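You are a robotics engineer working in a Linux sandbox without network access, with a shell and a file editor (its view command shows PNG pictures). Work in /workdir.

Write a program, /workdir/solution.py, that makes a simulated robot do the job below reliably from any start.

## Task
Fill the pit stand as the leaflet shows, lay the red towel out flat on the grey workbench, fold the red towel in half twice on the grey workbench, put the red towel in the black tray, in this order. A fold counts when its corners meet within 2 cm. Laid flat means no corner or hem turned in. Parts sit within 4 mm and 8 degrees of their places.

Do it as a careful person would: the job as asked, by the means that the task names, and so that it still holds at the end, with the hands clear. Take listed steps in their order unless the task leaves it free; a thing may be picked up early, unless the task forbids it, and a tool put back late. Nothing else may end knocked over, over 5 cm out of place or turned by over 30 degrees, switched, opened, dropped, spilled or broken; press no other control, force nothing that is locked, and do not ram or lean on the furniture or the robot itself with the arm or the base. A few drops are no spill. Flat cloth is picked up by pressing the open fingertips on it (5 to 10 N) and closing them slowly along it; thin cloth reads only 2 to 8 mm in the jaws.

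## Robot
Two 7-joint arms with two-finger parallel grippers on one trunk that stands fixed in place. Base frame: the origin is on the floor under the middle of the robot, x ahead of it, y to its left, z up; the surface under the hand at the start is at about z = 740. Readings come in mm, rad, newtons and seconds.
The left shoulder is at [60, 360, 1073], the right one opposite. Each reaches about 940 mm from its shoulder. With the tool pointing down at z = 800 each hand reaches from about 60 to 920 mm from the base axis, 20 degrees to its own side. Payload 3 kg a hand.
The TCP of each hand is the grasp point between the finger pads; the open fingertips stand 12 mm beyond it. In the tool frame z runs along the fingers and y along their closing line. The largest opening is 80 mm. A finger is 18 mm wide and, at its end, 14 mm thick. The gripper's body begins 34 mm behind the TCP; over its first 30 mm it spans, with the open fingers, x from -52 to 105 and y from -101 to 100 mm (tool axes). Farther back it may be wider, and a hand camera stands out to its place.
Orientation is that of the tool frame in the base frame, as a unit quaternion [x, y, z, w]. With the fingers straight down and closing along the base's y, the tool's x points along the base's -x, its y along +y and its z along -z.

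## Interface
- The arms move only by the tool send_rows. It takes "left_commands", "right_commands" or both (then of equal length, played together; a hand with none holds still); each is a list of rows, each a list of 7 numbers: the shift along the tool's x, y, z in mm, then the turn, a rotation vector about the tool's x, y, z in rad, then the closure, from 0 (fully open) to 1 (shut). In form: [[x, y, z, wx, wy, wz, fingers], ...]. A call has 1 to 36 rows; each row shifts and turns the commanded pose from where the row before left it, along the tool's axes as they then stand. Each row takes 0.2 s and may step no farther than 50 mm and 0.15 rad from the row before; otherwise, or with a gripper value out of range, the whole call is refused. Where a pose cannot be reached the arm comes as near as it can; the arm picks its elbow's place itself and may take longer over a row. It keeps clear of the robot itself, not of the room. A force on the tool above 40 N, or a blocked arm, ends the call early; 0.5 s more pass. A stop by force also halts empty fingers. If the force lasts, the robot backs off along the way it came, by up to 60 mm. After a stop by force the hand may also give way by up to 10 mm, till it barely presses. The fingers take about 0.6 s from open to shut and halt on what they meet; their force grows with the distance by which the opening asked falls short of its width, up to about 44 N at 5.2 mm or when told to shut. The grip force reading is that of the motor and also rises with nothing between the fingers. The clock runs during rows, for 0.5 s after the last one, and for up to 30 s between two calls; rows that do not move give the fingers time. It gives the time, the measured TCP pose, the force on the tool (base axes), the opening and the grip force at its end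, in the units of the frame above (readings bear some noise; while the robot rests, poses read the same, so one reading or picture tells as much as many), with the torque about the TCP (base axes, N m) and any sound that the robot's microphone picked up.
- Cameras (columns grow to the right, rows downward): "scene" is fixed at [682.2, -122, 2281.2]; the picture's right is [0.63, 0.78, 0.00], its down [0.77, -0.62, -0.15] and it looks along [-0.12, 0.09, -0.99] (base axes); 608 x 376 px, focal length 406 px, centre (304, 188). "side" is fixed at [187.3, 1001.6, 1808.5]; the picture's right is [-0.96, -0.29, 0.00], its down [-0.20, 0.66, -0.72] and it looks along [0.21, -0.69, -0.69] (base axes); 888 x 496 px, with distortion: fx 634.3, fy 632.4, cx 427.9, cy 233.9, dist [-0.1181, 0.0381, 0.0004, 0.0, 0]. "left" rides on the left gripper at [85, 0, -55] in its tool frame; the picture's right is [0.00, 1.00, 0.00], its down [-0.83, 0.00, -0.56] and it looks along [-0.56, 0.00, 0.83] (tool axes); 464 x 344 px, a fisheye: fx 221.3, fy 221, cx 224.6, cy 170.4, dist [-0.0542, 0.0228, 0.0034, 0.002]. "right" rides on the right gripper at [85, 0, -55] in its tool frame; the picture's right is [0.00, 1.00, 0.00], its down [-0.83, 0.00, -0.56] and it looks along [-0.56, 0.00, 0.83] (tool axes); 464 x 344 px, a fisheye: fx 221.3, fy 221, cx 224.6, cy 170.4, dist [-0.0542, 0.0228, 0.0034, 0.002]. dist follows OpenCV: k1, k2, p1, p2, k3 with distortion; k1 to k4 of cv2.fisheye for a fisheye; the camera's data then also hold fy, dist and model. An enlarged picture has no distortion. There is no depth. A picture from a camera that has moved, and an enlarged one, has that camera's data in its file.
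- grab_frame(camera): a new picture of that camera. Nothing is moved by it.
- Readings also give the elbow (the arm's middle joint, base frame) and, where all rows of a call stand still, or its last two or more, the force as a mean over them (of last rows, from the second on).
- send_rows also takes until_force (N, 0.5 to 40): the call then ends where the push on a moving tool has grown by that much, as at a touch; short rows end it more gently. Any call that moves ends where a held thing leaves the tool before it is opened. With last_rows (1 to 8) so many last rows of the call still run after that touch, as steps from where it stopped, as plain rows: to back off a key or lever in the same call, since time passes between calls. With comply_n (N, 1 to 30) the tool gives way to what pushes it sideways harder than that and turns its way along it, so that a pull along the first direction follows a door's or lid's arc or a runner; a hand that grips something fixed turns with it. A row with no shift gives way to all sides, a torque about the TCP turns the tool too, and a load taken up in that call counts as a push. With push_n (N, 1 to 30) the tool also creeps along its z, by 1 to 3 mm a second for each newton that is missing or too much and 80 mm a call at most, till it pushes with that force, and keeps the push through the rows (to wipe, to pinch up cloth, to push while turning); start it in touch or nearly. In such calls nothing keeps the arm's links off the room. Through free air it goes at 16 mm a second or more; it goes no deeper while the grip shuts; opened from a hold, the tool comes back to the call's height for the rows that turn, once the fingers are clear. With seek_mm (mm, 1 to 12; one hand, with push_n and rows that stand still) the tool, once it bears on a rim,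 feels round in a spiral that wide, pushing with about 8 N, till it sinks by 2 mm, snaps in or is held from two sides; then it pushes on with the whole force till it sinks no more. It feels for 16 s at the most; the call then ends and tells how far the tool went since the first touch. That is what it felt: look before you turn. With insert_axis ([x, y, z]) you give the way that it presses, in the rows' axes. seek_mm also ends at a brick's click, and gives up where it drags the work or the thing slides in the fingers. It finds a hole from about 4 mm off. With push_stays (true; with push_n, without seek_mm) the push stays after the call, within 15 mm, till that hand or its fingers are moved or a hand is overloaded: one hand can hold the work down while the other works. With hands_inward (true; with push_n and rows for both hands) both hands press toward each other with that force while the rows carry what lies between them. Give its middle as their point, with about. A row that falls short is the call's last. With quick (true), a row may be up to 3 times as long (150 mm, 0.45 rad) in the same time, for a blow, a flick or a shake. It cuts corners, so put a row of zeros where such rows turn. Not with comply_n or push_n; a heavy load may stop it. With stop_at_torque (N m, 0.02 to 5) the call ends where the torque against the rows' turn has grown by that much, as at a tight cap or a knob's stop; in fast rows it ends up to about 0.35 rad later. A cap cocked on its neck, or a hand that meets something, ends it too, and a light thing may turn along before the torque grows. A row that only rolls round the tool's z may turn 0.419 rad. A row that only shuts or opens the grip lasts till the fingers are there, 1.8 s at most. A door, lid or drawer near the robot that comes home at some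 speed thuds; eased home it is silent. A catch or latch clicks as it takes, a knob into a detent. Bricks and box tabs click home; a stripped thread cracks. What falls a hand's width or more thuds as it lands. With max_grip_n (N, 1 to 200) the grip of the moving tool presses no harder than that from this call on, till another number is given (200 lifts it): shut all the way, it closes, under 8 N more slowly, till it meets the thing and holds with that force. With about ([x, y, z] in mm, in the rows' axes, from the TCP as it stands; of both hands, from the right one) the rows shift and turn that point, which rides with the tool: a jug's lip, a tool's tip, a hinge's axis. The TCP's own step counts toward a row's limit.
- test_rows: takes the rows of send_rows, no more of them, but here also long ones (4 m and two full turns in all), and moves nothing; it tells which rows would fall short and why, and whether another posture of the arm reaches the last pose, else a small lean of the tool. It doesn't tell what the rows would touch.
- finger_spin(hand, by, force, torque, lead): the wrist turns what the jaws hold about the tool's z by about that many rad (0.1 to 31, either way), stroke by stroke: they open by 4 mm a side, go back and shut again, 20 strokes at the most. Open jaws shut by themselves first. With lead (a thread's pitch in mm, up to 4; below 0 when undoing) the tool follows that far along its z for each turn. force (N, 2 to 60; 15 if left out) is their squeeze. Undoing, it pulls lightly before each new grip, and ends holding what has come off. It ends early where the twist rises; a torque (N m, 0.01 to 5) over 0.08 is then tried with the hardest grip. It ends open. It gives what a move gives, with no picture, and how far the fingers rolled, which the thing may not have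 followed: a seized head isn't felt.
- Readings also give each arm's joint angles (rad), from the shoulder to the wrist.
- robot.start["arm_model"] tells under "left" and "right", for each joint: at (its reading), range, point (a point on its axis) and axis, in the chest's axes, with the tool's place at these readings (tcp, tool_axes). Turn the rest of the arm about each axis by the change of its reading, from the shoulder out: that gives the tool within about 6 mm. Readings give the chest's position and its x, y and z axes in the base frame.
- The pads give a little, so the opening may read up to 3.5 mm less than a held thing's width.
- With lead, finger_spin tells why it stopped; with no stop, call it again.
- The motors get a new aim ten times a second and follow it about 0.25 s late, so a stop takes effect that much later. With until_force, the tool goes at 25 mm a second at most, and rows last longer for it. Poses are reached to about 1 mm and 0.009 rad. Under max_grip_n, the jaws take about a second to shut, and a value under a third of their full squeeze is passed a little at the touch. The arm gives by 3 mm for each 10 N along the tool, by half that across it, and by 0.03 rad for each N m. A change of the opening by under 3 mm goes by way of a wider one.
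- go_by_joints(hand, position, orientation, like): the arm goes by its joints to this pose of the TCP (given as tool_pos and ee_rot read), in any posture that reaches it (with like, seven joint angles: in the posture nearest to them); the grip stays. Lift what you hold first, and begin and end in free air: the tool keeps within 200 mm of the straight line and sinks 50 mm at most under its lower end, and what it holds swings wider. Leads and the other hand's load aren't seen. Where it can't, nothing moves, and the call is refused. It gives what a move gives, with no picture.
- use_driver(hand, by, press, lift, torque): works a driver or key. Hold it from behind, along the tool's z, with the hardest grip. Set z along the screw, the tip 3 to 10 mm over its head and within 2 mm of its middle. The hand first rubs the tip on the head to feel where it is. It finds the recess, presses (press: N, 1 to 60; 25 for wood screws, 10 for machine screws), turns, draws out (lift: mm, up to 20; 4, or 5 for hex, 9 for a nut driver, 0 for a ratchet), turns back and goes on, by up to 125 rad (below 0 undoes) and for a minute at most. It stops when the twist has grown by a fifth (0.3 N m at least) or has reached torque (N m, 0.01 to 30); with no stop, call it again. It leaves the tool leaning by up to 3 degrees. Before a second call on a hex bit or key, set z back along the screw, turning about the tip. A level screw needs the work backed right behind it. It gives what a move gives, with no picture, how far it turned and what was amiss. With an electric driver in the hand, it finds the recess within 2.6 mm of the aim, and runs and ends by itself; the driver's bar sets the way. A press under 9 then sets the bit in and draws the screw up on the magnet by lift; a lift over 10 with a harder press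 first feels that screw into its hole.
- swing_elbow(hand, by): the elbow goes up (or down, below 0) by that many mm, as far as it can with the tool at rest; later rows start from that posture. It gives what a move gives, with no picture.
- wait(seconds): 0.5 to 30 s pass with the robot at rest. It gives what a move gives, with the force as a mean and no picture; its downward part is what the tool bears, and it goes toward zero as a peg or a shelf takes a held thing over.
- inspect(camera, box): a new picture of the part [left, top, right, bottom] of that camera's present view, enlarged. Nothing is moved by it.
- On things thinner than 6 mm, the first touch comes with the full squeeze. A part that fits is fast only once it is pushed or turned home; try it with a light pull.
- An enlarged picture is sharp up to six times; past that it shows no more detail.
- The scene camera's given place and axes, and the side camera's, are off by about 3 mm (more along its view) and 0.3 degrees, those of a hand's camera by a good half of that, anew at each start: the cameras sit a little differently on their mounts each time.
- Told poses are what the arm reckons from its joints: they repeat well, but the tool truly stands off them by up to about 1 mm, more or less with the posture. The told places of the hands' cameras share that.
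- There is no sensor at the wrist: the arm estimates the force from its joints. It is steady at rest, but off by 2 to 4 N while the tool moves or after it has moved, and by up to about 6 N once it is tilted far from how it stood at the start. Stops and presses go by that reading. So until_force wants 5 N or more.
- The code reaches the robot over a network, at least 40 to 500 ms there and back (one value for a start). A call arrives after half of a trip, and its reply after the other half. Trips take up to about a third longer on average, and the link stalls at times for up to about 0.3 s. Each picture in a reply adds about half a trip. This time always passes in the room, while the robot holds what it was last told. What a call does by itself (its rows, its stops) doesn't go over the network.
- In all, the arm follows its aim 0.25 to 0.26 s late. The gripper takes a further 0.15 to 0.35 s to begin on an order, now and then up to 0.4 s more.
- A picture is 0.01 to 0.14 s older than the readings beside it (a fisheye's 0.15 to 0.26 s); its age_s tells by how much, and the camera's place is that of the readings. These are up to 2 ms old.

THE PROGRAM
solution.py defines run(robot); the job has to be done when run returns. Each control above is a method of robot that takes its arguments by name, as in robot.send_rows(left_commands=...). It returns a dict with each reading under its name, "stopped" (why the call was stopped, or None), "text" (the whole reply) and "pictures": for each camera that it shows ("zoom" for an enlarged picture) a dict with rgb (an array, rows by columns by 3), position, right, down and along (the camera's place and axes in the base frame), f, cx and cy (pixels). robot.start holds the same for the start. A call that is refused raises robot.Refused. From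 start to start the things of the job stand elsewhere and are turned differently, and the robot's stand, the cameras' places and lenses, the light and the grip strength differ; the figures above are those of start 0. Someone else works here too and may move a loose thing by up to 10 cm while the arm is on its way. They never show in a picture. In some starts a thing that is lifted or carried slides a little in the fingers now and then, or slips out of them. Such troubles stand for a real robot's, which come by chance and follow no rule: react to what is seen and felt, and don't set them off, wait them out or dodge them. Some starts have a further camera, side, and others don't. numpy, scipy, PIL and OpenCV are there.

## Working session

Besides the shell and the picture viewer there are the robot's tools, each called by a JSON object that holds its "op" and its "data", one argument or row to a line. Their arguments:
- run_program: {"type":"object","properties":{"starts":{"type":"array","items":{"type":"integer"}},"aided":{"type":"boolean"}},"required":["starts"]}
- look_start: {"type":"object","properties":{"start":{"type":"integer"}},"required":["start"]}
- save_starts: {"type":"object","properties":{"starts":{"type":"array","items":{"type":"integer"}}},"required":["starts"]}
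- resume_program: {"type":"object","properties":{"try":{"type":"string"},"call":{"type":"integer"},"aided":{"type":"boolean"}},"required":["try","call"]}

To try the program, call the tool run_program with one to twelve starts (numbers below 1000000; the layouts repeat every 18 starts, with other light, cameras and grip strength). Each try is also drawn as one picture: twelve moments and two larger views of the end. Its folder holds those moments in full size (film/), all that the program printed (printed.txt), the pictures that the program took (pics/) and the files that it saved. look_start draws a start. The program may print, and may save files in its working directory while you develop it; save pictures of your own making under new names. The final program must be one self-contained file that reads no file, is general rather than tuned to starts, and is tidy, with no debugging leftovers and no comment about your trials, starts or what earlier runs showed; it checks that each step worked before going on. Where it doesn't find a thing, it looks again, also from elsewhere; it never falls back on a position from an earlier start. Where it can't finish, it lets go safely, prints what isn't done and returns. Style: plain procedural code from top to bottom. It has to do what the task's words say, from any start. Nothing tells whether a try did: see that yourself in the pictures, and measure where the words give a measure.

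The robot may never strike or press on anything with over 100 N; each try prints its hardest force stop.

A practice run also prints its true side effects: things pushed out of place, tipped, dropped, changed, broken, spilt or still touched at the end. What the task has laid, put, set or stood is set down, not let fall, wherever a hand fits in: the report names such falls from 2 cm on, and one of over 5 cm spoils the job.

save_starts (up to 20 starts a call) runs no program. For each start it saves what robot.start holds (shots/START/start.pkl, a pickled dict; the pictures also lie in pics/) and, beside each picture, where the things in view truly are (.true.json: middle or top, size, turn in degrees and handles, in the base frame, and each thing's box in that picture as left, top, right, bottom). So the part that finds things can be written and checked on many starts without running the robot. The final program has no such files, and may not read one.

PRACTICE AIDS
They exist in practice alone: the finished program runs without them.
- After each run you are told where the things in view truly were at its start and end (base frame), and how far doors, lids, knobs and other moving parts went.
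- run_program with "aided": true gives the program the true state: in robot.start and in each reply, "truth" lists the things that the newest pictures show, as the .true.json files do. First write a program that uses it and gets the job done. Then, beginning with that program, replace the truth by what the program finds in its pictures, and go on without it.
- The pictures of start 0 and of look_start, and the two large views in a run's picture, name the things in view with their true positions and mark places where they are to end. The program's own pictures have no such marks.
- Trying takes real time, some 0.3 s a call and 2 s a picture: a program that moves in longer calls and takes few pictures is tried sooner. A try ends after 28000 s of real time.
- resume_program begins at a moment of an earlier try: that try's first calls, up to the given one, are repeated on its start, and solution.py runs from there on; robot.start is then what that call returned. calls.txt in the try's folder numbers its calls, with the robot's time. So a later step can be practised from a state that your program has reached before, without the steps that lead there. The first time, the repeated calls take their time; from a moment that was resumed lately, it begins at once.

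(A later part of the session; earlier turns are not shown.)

```bash
cd /workdir; ls; wc -l src/*; cat src/a_core.py
```

```text
__pycache__
mk
pics
runs
shots
solution.py
src
start0
tmp
   496 src/a_core.py
    91 src/b_cam.py
   245 src/c_fit.py
   250 src/d_scene.py
    51 src/dev.py
   524 src/e_stand.py
   132 src/f_cloth.py
   413 src/g_towel.py
    19 src/shim.py
   106 src/x0.py
     6 src/x1.py
    10 src/x2.py
     9 src/x3.py
  2352 total
"""Fill the pit stand, lay the red towel flat, fold it twice and put it in the tray.

Lengths are in mm. A pose is a 4 x 4 matrix in the base frame. Angles are in degrees,
except for joint angles and rotation vectors.
"""
import itertools

import cv2
import numpy as np
from scipy import ndimage
from scipy.optimize import least_squares
from scipy.spatial.transform import Rotation

HANDS = ('left', 'right')
OTHER = {'left': 'right', 'right': 'left'}
SIDE = {'left': 1.0, 'right': -1.0}
BENCH_Z = 740.0
HOVER_Z = BENCH_Z + 210.0
UP = np.array([0.0, 0.0, 1.0])
FULL_OPENING = 80.0

# What the program has learned so far in this run.
S = {}


class Trouble(Exception):
    """A step did not work."""


# ---------------------------------------------------------------- poses

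def unit(v):
    v = np.asarray(v, float)
    return v / (np.linalg.norm(v, axis=-1, keepdims=True) + 1e-12)


def length(v):
    return np.linalg.norm(v, axis=-1)


def heading(v):
    return float(np.degrees(np.arctan2(v[1], v[0])))


def way(angle):
    """The level unit vector with this heading."""
    return np.array([np.cos(np.radians(angle)), np.sin(np.radians(angle)), 0.0])


def wrap(angle, period=360.0):
    return (angle + period / 2) % period - period / 2


def at_height(p, z):
    return np.array([p[0], p[1], z], float)


def shift(x, y=None, z=None):
    pose = np.eye(4)
    pose[:3, 3] = x if y is None else (x, y, z)
    return pose


def turn(axis, angle):
    pose = np.eye(4)
    pose[:3, :3] = Rotation.from_rotvec(unit(axis) * np.radians(angle)).as_matrix()
    return pose


def nudge(six):
    """The pose given by a shift and a rotation vector."""
    pose = shift(six[:3])
    pose[:3, :3] = Rotation.from_rotvec(six[3:]).as_matrix()
    return pose


def frame(origin, y_axis, z_axis):
    z = unit(z_axis)
    x = unit(np.cross(y_axis, z))
    pose = shift(origin)
    pose[:3, :3] = np.column_stack([x, np.cross(z, x), z])
    return pose


def inverse(pose):
    return np.linalg.inv(pose)


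def place_of(pose):
    return pose[..., :3, 3].copy()


def carry(pose, points):
    return np.asarray(points, float) @ pose[:3, :3].T + pose[:3, 3]


def raised(pose, by):
    return shift(0, 0, by) @ pose


def raised_to(pose, z):
    return raised(pose, z - pose[2, 3])


def angle_between(a, b):
    return float(np.degrees(Rotation.from_matrix(a[:3, :3].T @ b[:3, :3]).magnitude()))


def pointing_down(place, camera_heading, lean=0.0):
    """A tool pose with its camera on the given side; a positive lean lowers the camera."""
    return frame(place, way(camera_heading - 90), -UP) @ turn([0, 1, 0], -lean)


def blend(a, b, parts):
    """Poses on the straight way from a to b."""
    parts = np.asarray(parts, float)[:, None]
    spin = Rotation.from_matrix(a[:3, :3].T @ b[:3, :3]).as_rotvec()
    poses = np.tile(np.eye(4), (len(parts), 1, 1))
    poses[:, :3, :3] = a[:3, :3] @ Rotation.from_rotvec(parts * spin).as_matrix()
    poses[:, :3, 3] = a[:3, 3] + parts * (b[:3, 3] - a[:3, 3])
    return poses


def block(pose, size, corner=0.0):
    """A piece of an obstacle: a box that stands on the pose's origin, with rounded upright edges."""
    return pose @ shift(0, 0, size[2] / 2), np.asarray(size, float) / 2, corner


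def box_corners(centre, size):
    return np.asarray(centre, float) + np.array(list(itertools.product((-.5, .5), repeat=3))) * size


# ---------------------------------------------------------------- the arms' kinematics

# Balls that cover the right arm when it stands straight up: link, place from the shoulder, radius.
ARM_BALLS = np.array([
    (0, 0, 0, -270, 85), (1, 0, 0, -170, 64), (1, 0, -25, -90, 62), (1, 0, -70, 0, 62),
    (2, 0, 70, 0, 62), (2, 0, 0, 0, 62), (2, 0, 35, 80, 62), (2, 0, 0, 160, 62),
    (3, 0, 0, 230, 60), (3, 82, 60, 316, 55), (4, 82, 0, 316, 55), (4, 82, -60, 316, 55),
    (4, 30, -25, 375, 56), (5, 0, 0, 455, 60), (5, 0, 40, 520, 50), (5, 0, 75, 575, 40),
    (5, 0, 88, 635, 42), (5, 0, 82, 700, 52), (5, 0, 35, 700, 52), (6, 0, -5, 700, 52),
    (6, -45, 0, 700, 52), (6, -88, 0, 660, 50), (6, -88, 0, 715, 50), (7, -88, 0, 770, 48)], float)
# Balls that cover the hand and its camera, and one finger at zero opening: place from the TCP, radius.
HAND_BALLS = np.array(
    [(-58, 0, -122, 32), (-28, 0, -60, 24), (86, 0, -58, 22), (55, 0, -78, 15)]
    + [(0, y, -55, 23) for y in (-82, -55, -28, 0, 28, 55, 82)]
    + [(0, y, -78, 28) for y in (-75, -38, 0, 38, 75)], float)
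FINGER_BALLS = np.array([(0, 15, -28, 12), (0, 11, -12, 11), (0, 6, 4, 9)], float)
FIRST_HAND_BALL = len(ARM_BALLS)
FIRST_FINGER_BALL = FIRST_HAND_BALL + len(HAND_BALLS)
LOAD_BALLS = 3
RADII = np.concatenate([ARM_BALLS[:, 4], HAND_BALLS[:, 3], FINGER_BALLS[:, 3], FINGER_BALLS[:, 3],
                        [15.0] * LOAD_BALLS])
JOINT_MARGIN = 0.1
STRETCHED_ELBOW = 0.62
HAND_TO_HAND_GAP = 6.0


def link_motions(points, axes, angles):
    """How each link is moved when the joints turn by the angles (postures x 7)."""
    motions = [np.tile(np.eye(4), (len(angles), 1, 1))]
    for point, axis, angle in zip(points, axes, angles.T):
        skew = np.cross(np.eye(3), axis)
        step = motions[0].copy()
        step[:, :3, :3] += (np.sin(angle)[:, None, None] * skew
                            + (1 - np.cos(angle))[:, None, None] * (skew @ skew))
        step[:, :3, 3] = point - step[:, :3, :3] @ point
        motions.append(motions[-1] @ step)
    return np.stack(motions, 1)


def read_arm(start, hand):
    """The arm's joints and tool as they stand with all joint angles at zero."""
    told = start['arm_model'][hand]
    chest = np.array(start['chest position'])
    points, axes = chest + told['point'], unit(told['axis'])
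    tool = shift(chest + told['tcp'])
    tool[:3, :3] = Rotation.from_matrix(np.array(told['tool_axes']).T).as_matrix()
    back = link_motions(points, axes, -np.array([told['at']]))[0]
    limits = np.array(told['range']) + [JOINT_MARGIN, -JOINT_MARGIN]
    limits[3, 0] = STRETCHED_ELBOW
    return {'points': np.array([carry(m, p) for m, p in zip(back, points)]),
            'axes': np.array([m[:3, :3] @ a for m, a in zip(back, axes)]),
            'tool': back[7] @ tool, 'low': limits[:, 0], 'high': limits[:, 1]}


def shoulder(hand):
    return S['arms'][hand]['points'][0]


def tool_poses(hand, joints):
    arm = S['arms'][hand]
    return link_motions(arm['points'], arm['axes'], joints)[:, 7] @ arm['tool']


def solve_joints(hand, joints, goals, rounds, keep_first=False):
    """Moves each posture to its goal by the least joint motion, as the controller does."""
    arm = S['arms'][hand]
    for done in range(rounds + 1):
        motions = link_motions(arm['points'], arm['axes'], joints)
        tool = motions[:, 7] @ arm['tool']
        spin = Rotation.from_matrix(goals[:, :3, :3] @ tool[:, :3, :3].transpose(0, 2, 1)).as_rotvec()
        miss = np.hstack([(goals[:, :3, 3] - tool[:, :3, 3]) / 300, spin])
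        if done == rounds:
            return joints, length(miss) < 0.006
        axes = np.einsum('njab,jb->nja', motions[:, :7, :3, :3], arm['axes'])
        points = np.einsum('njab,jb->nja', motions[:, :7, :3, :3], arm['points']) + motions[:, :7, :3, 3]
        effect = np.concatenate([np.cross(axes, tool[:, None, :3, 3] - points) / 300, axes], 2)
        if keep_first:
            effect[:, 0] = 0
        gram = effect.transpose(0, 2, 1) @ effect + 1e-4 * np.eye(6)
        step = (effect @ np.linalg.solve(gram, miss[..., None]))[..., 0]
        joints = joints + step / np.maximum(1, np.abs(step).max(1, keepdims=True) / 0.5)


def ball_places(hand, joints, opening):
    """Where the balls of the arm, the hand and what it holds are (postures x balls x 3)."""
    arm = S['arms'][hand]
    finger = FINGER_BALLS[:, :3] + [0, opening / 2, 0]
    on_tool = np.vstack([HAND_BALLS[:, :3], finger, finger * [1, -1, 1], S['load'][hand]])
    at_zero = np.vstack([arm['points'][0] + ARM_BALLS[:, 1:4] * [1, -SIDE[hand], 1], carry(arm['tool'], on_tool)])
    links = np.concatenate([ARM_BALLS[:, 0].astype(int), [7] * len(on_tool)])
    motions = link_motions(arm['points'], arm['axes'], joints)[:, links]
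    return np.einsum('nkab,kb->nka', motions[..., :3, :3], at_zero) + motions[..., :3, 3]


def set_load(hand, ends=((0, 0, -50), (0, 0, -50))):
    """Tells the planner from where to where, in the tool frame, the held thing reaches."""
    S['load'][hand] = np.linspace(ends[0], ends[1], LOAD_BALLS)


def distance_to(obstacle, points):
    """How far the points are from the named obstacle; below 0 inside it."""
    distances = []
    for pose, half, corner in S['obstacles'][obstacle]:
        beyond = np.abs((points - pose[:3, 3]) @ pose[:3, :3]) - half + (corner, corner, 0)
        aside = length(np.maximum(beyond[..., :2], 0)) + np.minimum(beyond[..., :2].max(-1), 0) - corner
        beyond = np.stack([aside, beyond[..., 2]], -1)
        distances.append(length(np.maximum(beyond, 0)) + np.minimum(beyond.max(-1), 0))
    return np.min(distances, 0)


def ball_gap(a, radii_a, b, radii_b):
    squares = (a * a).sum(-1)[..., :, None] + (b * b).sum(-1)[..., None, :] - 2 * a @ np.swapaxes(b, -1, -2)
    return (np.sqrt(np.maximum(squares, 0)) - radii_a[:, None] - radii_b).min((-1, -2))


def room_gap(balls, ignore=()):
    """The least gap from the arm to the bench, the known obstacles and its own base."""
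    spare = (RADII + np.where(np.arange(len(RADII)) < FIRST_HAND_BALL, 10, 0))[:balls.shape[1]]
    gap = (balls[:, 4:FIRST_FINGER_BALL, 2] - spare[4:FIRST_FINGER_BALL]).min(1) - BENCH_Z
    for name in S['obstacles']:
        if name not in ignore:
            gap = np.minimum(gap, (distance_to(name, balls[:, 7:]) - spare[7:]).min(1))
    return np.minimum(gap, ball_gap(balls[:, :7], RADII[:7], balls[:, 16:], spare[16:]) - 20)


def arms_gap(balls, other_balls):
    """The least gap between the two arms, fingers and loads apart."""
    n = FIRST_FINGER_BALL
    spare = RADII[:n] + np.where(np.arange(n) < FIRST_HAND_BALL, 5, 0)
    return ball_gap(balls[..., :n, :], spare, other_balls[..., :n, :], spare) - HAND_TO_HAND_GAP


def balls_now(hand):
    return ball_places(hand, joints_of(hand)[None], width_of(hand))


def gap_cost(gap):
    return 30.0 / (np.clip(gap, 0, 40) + 4.0)


def ways_to_do(hand, options, opening, ignore=(), other_arm=None):
    """The postures in which the arm gets through an option's poses, the best first.

    An option is a dict with 'poses' (equally many in each) and 'cost'. The other arm is given by its balls.
    After troubles, chance has a say, so that a way that has failed is not tried again and again.
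    """
    arm = S['arms'][hand]
    swings = np.array([0, .4, -.4, .8, -.8, 1.2, -1.2, 1.6, -1.6])
    paths = np.array([np.concatenate([o['poses'][:1]] + [blend(a, b, (1 / 3, 2 / 3, 1)) for a, b
                                                          in zip(o['poses'], o['poses'][1:])]) for o in options])
    which = np.repeat(np.arange(len(options)), len(swings))
    swing = np.tile(swings, len(options))
    first = paths[which, 0]
    wrist = first[:, :3, 3] - 207 * first[:, :3, 2] - shoulder(hand)
    bearing = np.arctan2(wrist[:, 1], wrist[:, 0])
    joints = np.tile([0, 0.3, 0, 2.1, 0, 0.9, 0], (len(which), 1))
    joints[:, 0] = -SIDE[hand] * (bearing + swing)
    joints[:, 2] = SIDE[hand] * swing
    roll = tool_poses(hand, joints)[:, :3, :3].transpose(0, 2, 1) @ first[:, :3, :3]
    joints[:, 6] = -SIDE[hand] * np.arctan2(roll[:, 1, 0] - roll[:, 0, 1], roll[:, 0, 0] + roll[:, 1, 1])
    joints, _ = solve_joints(hand, joints, first, 12, keep_first=True)
    middle = (arm['low'] + arm['high']) / 2
    joints = middle + wrap(joints - middle, 2 * np.pi)
    track, least = joints[:, None][:, :0], np.full(len(which), np.inf)
    for k in range(paths.shape[1]):
        joints, good = solve_joints(hand, joints, paths[which, k], 3)
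        balls = ball_places(hand, joints, opening)
        least = np.minimum(least, room_gap(balls[:, :-LOAD_BALLS], ignore))
        if other_arm is not None:
            least = np.minimum(least, arms_gap(balls, other_arm))
        good &= (least > 0) & (joints > arm['low']).all(1) & (joints < arm['high']).all(1)
        track = np.concatenate([track, joints[:, None]], 1)
        joints, track, least, which, swing = (a[good] for a in (joints, track, least, which, swing))
        if not len(which):
            return []
    slack = np.minimum(track - arm['low'], arm['high'] - track).min((1, 2))
    cost = (np.array([options[i]['cost'] for i in which]) + gap_cost(least) + np.abs(swing)
            + 0.2 / (np.minimum(slack, 0.5) + 0.06) + 0.15 * np.abs(track[:, 0] - joints_of(hand)).max(1)
            + 1.5 * S['troubles'] * S['chance'].random(len(options))[which])
    return [dict(options[which[i]], cost=cost[i], joints=track[i]) for i in np.argsort(cost)]


def best_pair(options, opening, ignore=()):
    """The best way for both arms to get through their poses together, or None."""
    ways = {h: ways_to_do(h, options[h], opening, ignore)[:60] for h in HANDS}
    if not all(ways.values()):
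        return None
    balls = {h: np.array([ball_places(h, w['joints'], opening) for w in ways[h]], np.float32) for h in HANDS}
    right_costs = np.array([w['cost'] for w in ways['right']])
    best = None
    for left, left_balls in zip(ways['left'], balls['left']):
        if best and left['cost'] + right_costs[0] + gap_cost(np.inf) >= best['cost']:
            break
        gap = arms_gap(balls['right'], left_balls).min(1)
        cost = np.where(gap > 0, left['cost'] + right_costs + gap_cost(gap), np.inf)
        if cost.min() < (best['cost'] if best else np.inf):
            best = {'cost': cost.min(), 'left': left, 'right': ways['right'][cost.argmin()]}
    return best


# ---------------------------------------------------------------- moving

def pose_of(hand):
    pose = shift(S['now'][hand + '_tool_pos'])
    pose[:3, :3] = Rotation.from_quat(S['now'][hand + '_ee_rot']).as_matrix()
    return pose


def joints_of(hand):
    return np.array(S['now'][hand + '_joint angles'])


def width_of(hand):
    return S['now'][hand + '_width']


def force_on(hand):
    return np.array(S['now'][hand + '_ft_force'])


def call(control, **arguments):
    """Uses one of the robot's controls and keeps its readings."""
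    try:
        reply = getattr(S['robot'], control)(**arguments)
    except S['robot'].Refused as refusal:
        raise Trouble(f'{control} was refused: {refusal}')
    S['now'].update(reply)
    return reply


def move(steps, pace=40.0, may_stop=False, **manner):
    """Takes one hand or both through their steps; tells why it was stopped, or None.

    A step is a pose to go to in a straight line, or an opening to take for one row.
    The pace is in mm a row.
    """
    rows = {h: [] for h in steps}
    last = {h: pose_of(h) for h in steps}
    for goals in zip(*steps.values()):
        count = 1
        for hand, goal in zip(steps, goals):
            if np.ndim(goal):
                count = max(count, int(np.ceil(max(length(place_of(goal - last[hand])) / pace,
                                                   angle_between(last[hand], goal) / 8.0))))
        for hand, goal in zip(steps, goals):
            if not np.ndim(goal):
                S['opening'][hand], goal = float(np.clip(goal, 0, FULL_OPENING)), last[hand]
            for pose in blend(last[hand], goal, np.arange(1, count + 1) / count):
                change = inverse(last[hand]) @ pose
                rows[hand].append([*change[:3, 3].tolist(), *Rotation.from_matrix(change[:3, :3]).as_rotvec().tolist(),
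                                   1 - S['opening'][hand] / FULL_OPENING])
                last[hand] = pose
    for begin in range(0, max(map(len, rows.values())), 36):
        stopped = call('send_rows', **{h + '_commands': r[begin:begin + 36] for h, r in rows.items()},
                       **manner)['stopped']
        if stopped and not may_stop:
            raise Trouble(stopped)
        if stopped:
            return stopped
    return None


def joint_way_gap(hand, a, b):
    balls = ball_places(hand, np.linspace(a, b, 25)[2:-2], width_of(hand))
    lowest = (balls[:, FIRST_HAND_BALL:, 2] - RADII[FIRST_HAND_BALL:]).min(1)
    sag = lowest.min() - min(lowest[0] - 20, lowest[-1] - 20, BENCH_Z + 100)
    return min(room_gap(balls).min(), arms_gap(balls, balls_now(OTHER[hand])).min(), sag)


def go_by_joints(hand, goal):
    begin = joints_of(hand)
    poses = tool_poses(hand, np.linspace(begin, goal, 3))
    bulge = place_of(poses[1] - (poses[0] + poses[2]) / 2)
    legs = 1 if length(bulge) < 120 else 3
    for joints in np.linspace(begin, goal, legs + 1)[1:]:
        pose = tool_poses(hand, joints[None])[0]
        stopped = call('go_by_joints', hand=hand, position=pose[:3, 3].tolist(), like=joints.tolist(),
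                       orientation=Rotation.from_matrix(pose[:3, :3]).as_quat().tolist())['stopped']
        if stopped:
            raise Trouble(stopped)


def sidestep(hand, joints):
    """The posture itself or, if it is close to the other arm, one with the tool drawn away from that arm."""
    def gap(postures):
        return arms_gap(ball_places(hand, postures, width_of(hand)), balls_now(OTHER[hand]))

    arm, pose = S['arms'][hand], tool_poses(hand, joints[None])[0]
    if gap(joints[None]) > 70:
        return joints
    goals = np.array([shift(140 * way(angle) + up * UP) @ pose for angle in range(0, 360, 30) for up in (0, 70)])
    postures, good = solve_joints(hand, np.tile(joints, (len(goals), 1)), goals, 6)
    postures = postures[good & (postures > arm['low']).all(1) & (postures < arm['high']).all(1)]
    return max(postures, key=lambda p: min(joint_way_gap(hand, joints, p), 15) + gap(p[None]) / 12, default=joints)


def travel(hand, goal):
    """Brings the arm into a posture by a clear way."""
    stations = [joints_of(hand), goal]
    if joint_way_gap(hand, *stations) < 12:
        first, last = (sidestep(hand, joints) for joints in stations)
        detours = [(first + last) / 2 + [SIDE[hand] * aside, -back, 0, -back * straighten, 0, 0, 0]
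                   for back in (0, .2, .4, .7) for aside in (0, -.3, .3, -.6) for straighten in (0, .7, -.7)]
        detours = np.clip(detours, S['arms'][hand]['low'], S['arms'][hand]['high'])
        gaps = [min(joint_way_gap(hand, first, d), joint_way_gap(hand, d, last), 15) for d in detours]
        if max(gaps) < min(joint_way_gap(hand, first, first) - 2, 0):
            raise Trouble(f'the {hand} arm has no clear way')
        stations[1:1] = [first, detours[np.argmax(gaps)] if np.argmax(gaps) else first, last]
    for before, joints in zip(stations, stations[1:]):
        if np.abs(joints - before).max() > 0.01:
            go_by_joints(hand, joints)


def rise(hand, z=HOVER_Z):
    """Lifts the hand straight up, as near to the height as the arm can go without touching anything."""
    arm, pose, joints = S['arms'][hand], pose_of(hand), joints_of(hand)[None]
    top, before = pose[2, 3], -np.inf
    for height in np.linspace(top, z, 9):
        joints, good = solve_joints(hand, joints, raised_to(pose, height)[None], 3)
        balls = ball_places(hand, joints, width_of(hand))
        gaps = np.append(room_gap(balls[:, :FIRST_HAND_BALL]), arms_gap(balls, balls_now(OTHER[hand])))
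        if (not good[0] or (joints < arm['low'] - 0.04).any() or (joints > arm['high'] + 0.04).any()
                or (gaps < np.minimum(before - 1, 0)).any()):
            break
        top, before = height, gaps
    if top > pose[2, 3] + 5:
        move({hand: [raised_to(pose, top)]})


def go_to_one_of(hand, options, opening=None, ignore=()):
    """Brings the hand to the first pose of the best option and returns that option."""
    ways = ways_to_do(hand, options, width_of(hand) if opening is None else opening, ignore, balls_now(OTHER[hand]))
    if not ways:
        raise Trouble(f'the {hand} hand cannot reach {place_of(options[0]["poses"][-1]).round()}')
    travel(hand, ways[0]['joints'][0])
    return ways[0]


def parking(hand, off_the_bench=False):
    right_side = (70, 345, -90) if off_the_bench else (330, 20, -40)
    offset = (130, 330, -60) if hand == 'left' else right_side
    return {'poses': [pointing_down(shoulder(hand) + offset, heading(offset) + 180)], 'cost': 0}


def park(hand, off_the_bench=False):
    """Takes the arm out of the way of the other arm, or out of the view of the whole bench."""
    option = parking(hand, off_the_bench)
    if length(place_of(pose_of(hand) - option['poses'][0])) > 20:
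        rise(hand)
        go_to_one_of(hand, [option])


def prepare(robot):
    S.clear()
    S.update(robot=robot, now=dict(robot.start), obstacles={}, load={}, parked={},
             troubles=0, chance=np.random.default_rng(0),
             arms={h: read_arm(robot.start, h) for h in HANDS},
             opening={h: min(robot.start[h + '_width'], FULL_OPENING) for h in HANDS})
    for hand in HANDS:
        set_load(hand)
        joints = ways_to_do(hand, [parking(hand)], FULL_OPENING)[0]['joints']
        S['parked'][hand] = ball_places(hand, joints, FULL_OPENING)
```

```bash
cd /workdir; cat src/f_cloth.py
```

```text
# ---------------------------------------------------------------- seeing the towel

TOWEL_SIZE = np.array([294.0, 312.0])
LAYER = 5.5
CLOTH_Z = BENCH_Z + 5.0


def square_about(middle, reach, z):
    """The points, a mm apart, of a level square: by rows along x, by columns along y."""
    return at_height(middle, z) + np.moveaxis(np.mgrid[-reach:reach + 1, -reach:reach + 1, :1][..., 0], 0, -1)


def footprint(view, middle, reach, layers):
    """How surely the towel, so many layers thick, covers each point of a square."""
    red = coloured(cv2.GaussianBlur(balanced(view), (0, 0), 0.8), 'towel')
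    return np.min([sample(red, project(view, square_about(middle, reach, BENCH_Z + z))) for z in (2, LAYER * layers)], 0)


def towel_rim(view, layers):
    """The outline of the largest red patch, anticlockwise with a point each mm; None unless all of it is seen."""
    middle, reach = place_of(S['poses']['bench']) - (0, 170, 0), 470
    mask = ndimage.binary_opening(footprint(view, middle, reach, layers) > 0.5)
    contours, _ = cv2.findContours(mask.astype(np.uint8), cv2.RETR_EXTERNAL, cv2.CHAIN_APPROX_NONE)
    if max(map(cv2.contourArea, contours), default=0) < 6000:
        return None
    rim = square_about(middle, reach, CLOTH_Z)[tuple(max(contours, key=cv2.contourArea)[:, 0].T[::-1])]
    pixels = project(view, rim)
    if not in_picture(view, pixels).all() or not sample(ndimage.minimum_filter(view['rgb'].max(2), 9), pixels).all():
        return None
    rim = ndimage.gaussian_filter1d(rim, 1.0, axis=0, mode='wrap')
    run = np.cumsum(length(rim - np.roll(rim, 1, 0)))
    return np.column_stack([np.interp(np.arange(run[-1]), run, c, period=run[-1]) for c in rim.T])


def bend(rim, near, far):
    """By how much the outline turns left at each point, between its stretches so far before and behind it."""
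    before, behind = np.roll(rim, near, 0) - np.roll(rim, far, 0), np.roll(rim, -far, 0) - np.roll(rim, -near, 0)
    return np.degrees(np.arctan2(np.cross(before, behind)[:, 2], (before * behind).sum(1)))


def corners_of(view, rim):
    """The outline's corners: place, directions of the two hems, and the doubt that it is a true corner lying flat."""
    turning, image = bend(rim, 0, 12), cv2.GaussianBlur(balanced(view), (0, 0), 1.5)
    corners = []
    for i in np.flatnonzero((turning == ndimage.maximum_filter1d(turning, 31, mode='wrap')) & (turning > 35)):
        around = np.roll(rim, -i, 0)
        hems = unit([around[28] - around[4], around[-28] - around[-4]])
        patch = sample(image, project(view, rim[i] + np.array(list(itertools.product(range(5, 32, 4), repeat=2))) @ hems))
        doubt = (abs(bend(rim, 3, 14)[i] - 90) / 20 + abs(bend(rim, 14, 36)[i] - 90) / 25
                 + max(70 - bend(rim, 0, 6)[i], 0) / 12 + 20 * (patch[:, 1] / (patch[:, 0] + 0.01)).std())
        doubt = min([doubt] + [before for place, before in S['corners laid'] if length(place - rim[i]) < 45])
        corners.append({'place': rim[i], 'hems': hems, 'doubt': doubt})
    return corners


def towel_in(view, layers):
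    """The towel as the view shows it, with its outline, its corners and the rectangle round it; or None."""
    rim = towel_rim(view, layers)
    if rim is None:
        return None
    centre, size, angle = cv2.minAreaRect(rim[:, :2].astype(np.float32))
    quarters = round(angle / 90)
    return {'view': view, 'layers': layers, 'rim': rim, 'corners': corners_of(view, rim), 'size': np.roll(size, quarters),
            'pose': shift(at_height(centre, CLOTH_Z)) @ turn(UP, angle - 90 * quarters)}


def look_down_on(pose, size):
    """The right hand's view from above of a rectangle on the bench."""
    over = at_height(place_of(pose), BENCH_Z + 230)
    go_to_one_of('right', [{'poses': [pointing_down(over - 50 * way(camera), camera, -25)], 'cost': 0}
                           for camera in range(0, 360, 30)])
    return look('right', rectangle(pose, size + 50))


def clear_views():
    """Views of the towel's and the tray's part of the bench, one after the other, with the arms out of the way."""
    for hand in HANDS:
        rise(hand)
    park('left')
    if S['in tray']:
        yield look_down_on(S['poses']['tray'], TRAY_SIZE)
    park('right', off_the_bench=True)
    middle = place_of(S['poses']['bench'])[:2].astype(int)
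    yield from charts(area=(middle - (450, 640), middle + (380, 300)))


def see_towel(layers):
    for view in clear_views():
        towel = towel_in(view, layers)
        if towel:
            return towel
    raise Trouble('the towel is not seen')


def rectangle(pose, size):
    """The corners of a rectangle: near left, near right, far right, far left."""
    return carry(pose, np.array([(-1, 1, 0), (-1, -1, 0), (1, -1, 0), (1, 1, 0)]) * (*size, 0) / 2)


def quadrangle(towel):
    """The outline's points that lie farthest toward each corner of its rectangle."""
    outward = rectangle(towel['pose'], (1, 1)) - place_of(towel['pose'])
    return towel['rim'][np.argmax(towel['rim'] @ outward.T, 0)]


def shortfall(towel):
    """How far the outline stays, at most, inside its rectangle."""
    return (towel['size'] / 2 - np.abs(carry(inverse(towel['pose']), towel['rim'])[:, :2])).min(1).max()


def lies_flat(towel):
    return towel['size'].sum() > TOWEL_SIZE.sum() + 4 - S['spreads'] / 2 and shortfall(towel) < 12


def lies_folded(towel, size):
    """Tells whether the towel is a neat rectangle of this size."""
    log('size', towel['size'] - size, 'short %.0f' % shortfall(towel))
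    return np.abs(towel['size'] - size).max() < 30 and shortfall(towel) < 25


def corner_shift(hand, towel, corner, expected):
    """How far off its place in the towel's view the hand's camera sees a corner of the towel."""
    view = look(hand, carry(shift(corner + expected), ring(min(pose_of(hand)[2, 3] - BENCH_Z + 15, 75), 0)))
    known = footprint(towel['view'], corner, 26, towel['layers'])
    misfit = cv2.matchTemplate(footprint(view, corner + expected, 54, towel['layers']), known, cv2.TM_SQDIFF) / known.size
    offset = np.array([*np.unravel_index(misfit.argmin(), misfit.shape), 28]) - 28
    log('corner', hand, offset, 'misfit %.3f' % misfit.min())
    if misfit.min() > 0.1 + 0.03 * S['troubles'] or length(offset) > 26:
        raise Trouble('the towel is no longer where it was')
    return expected + offset
```

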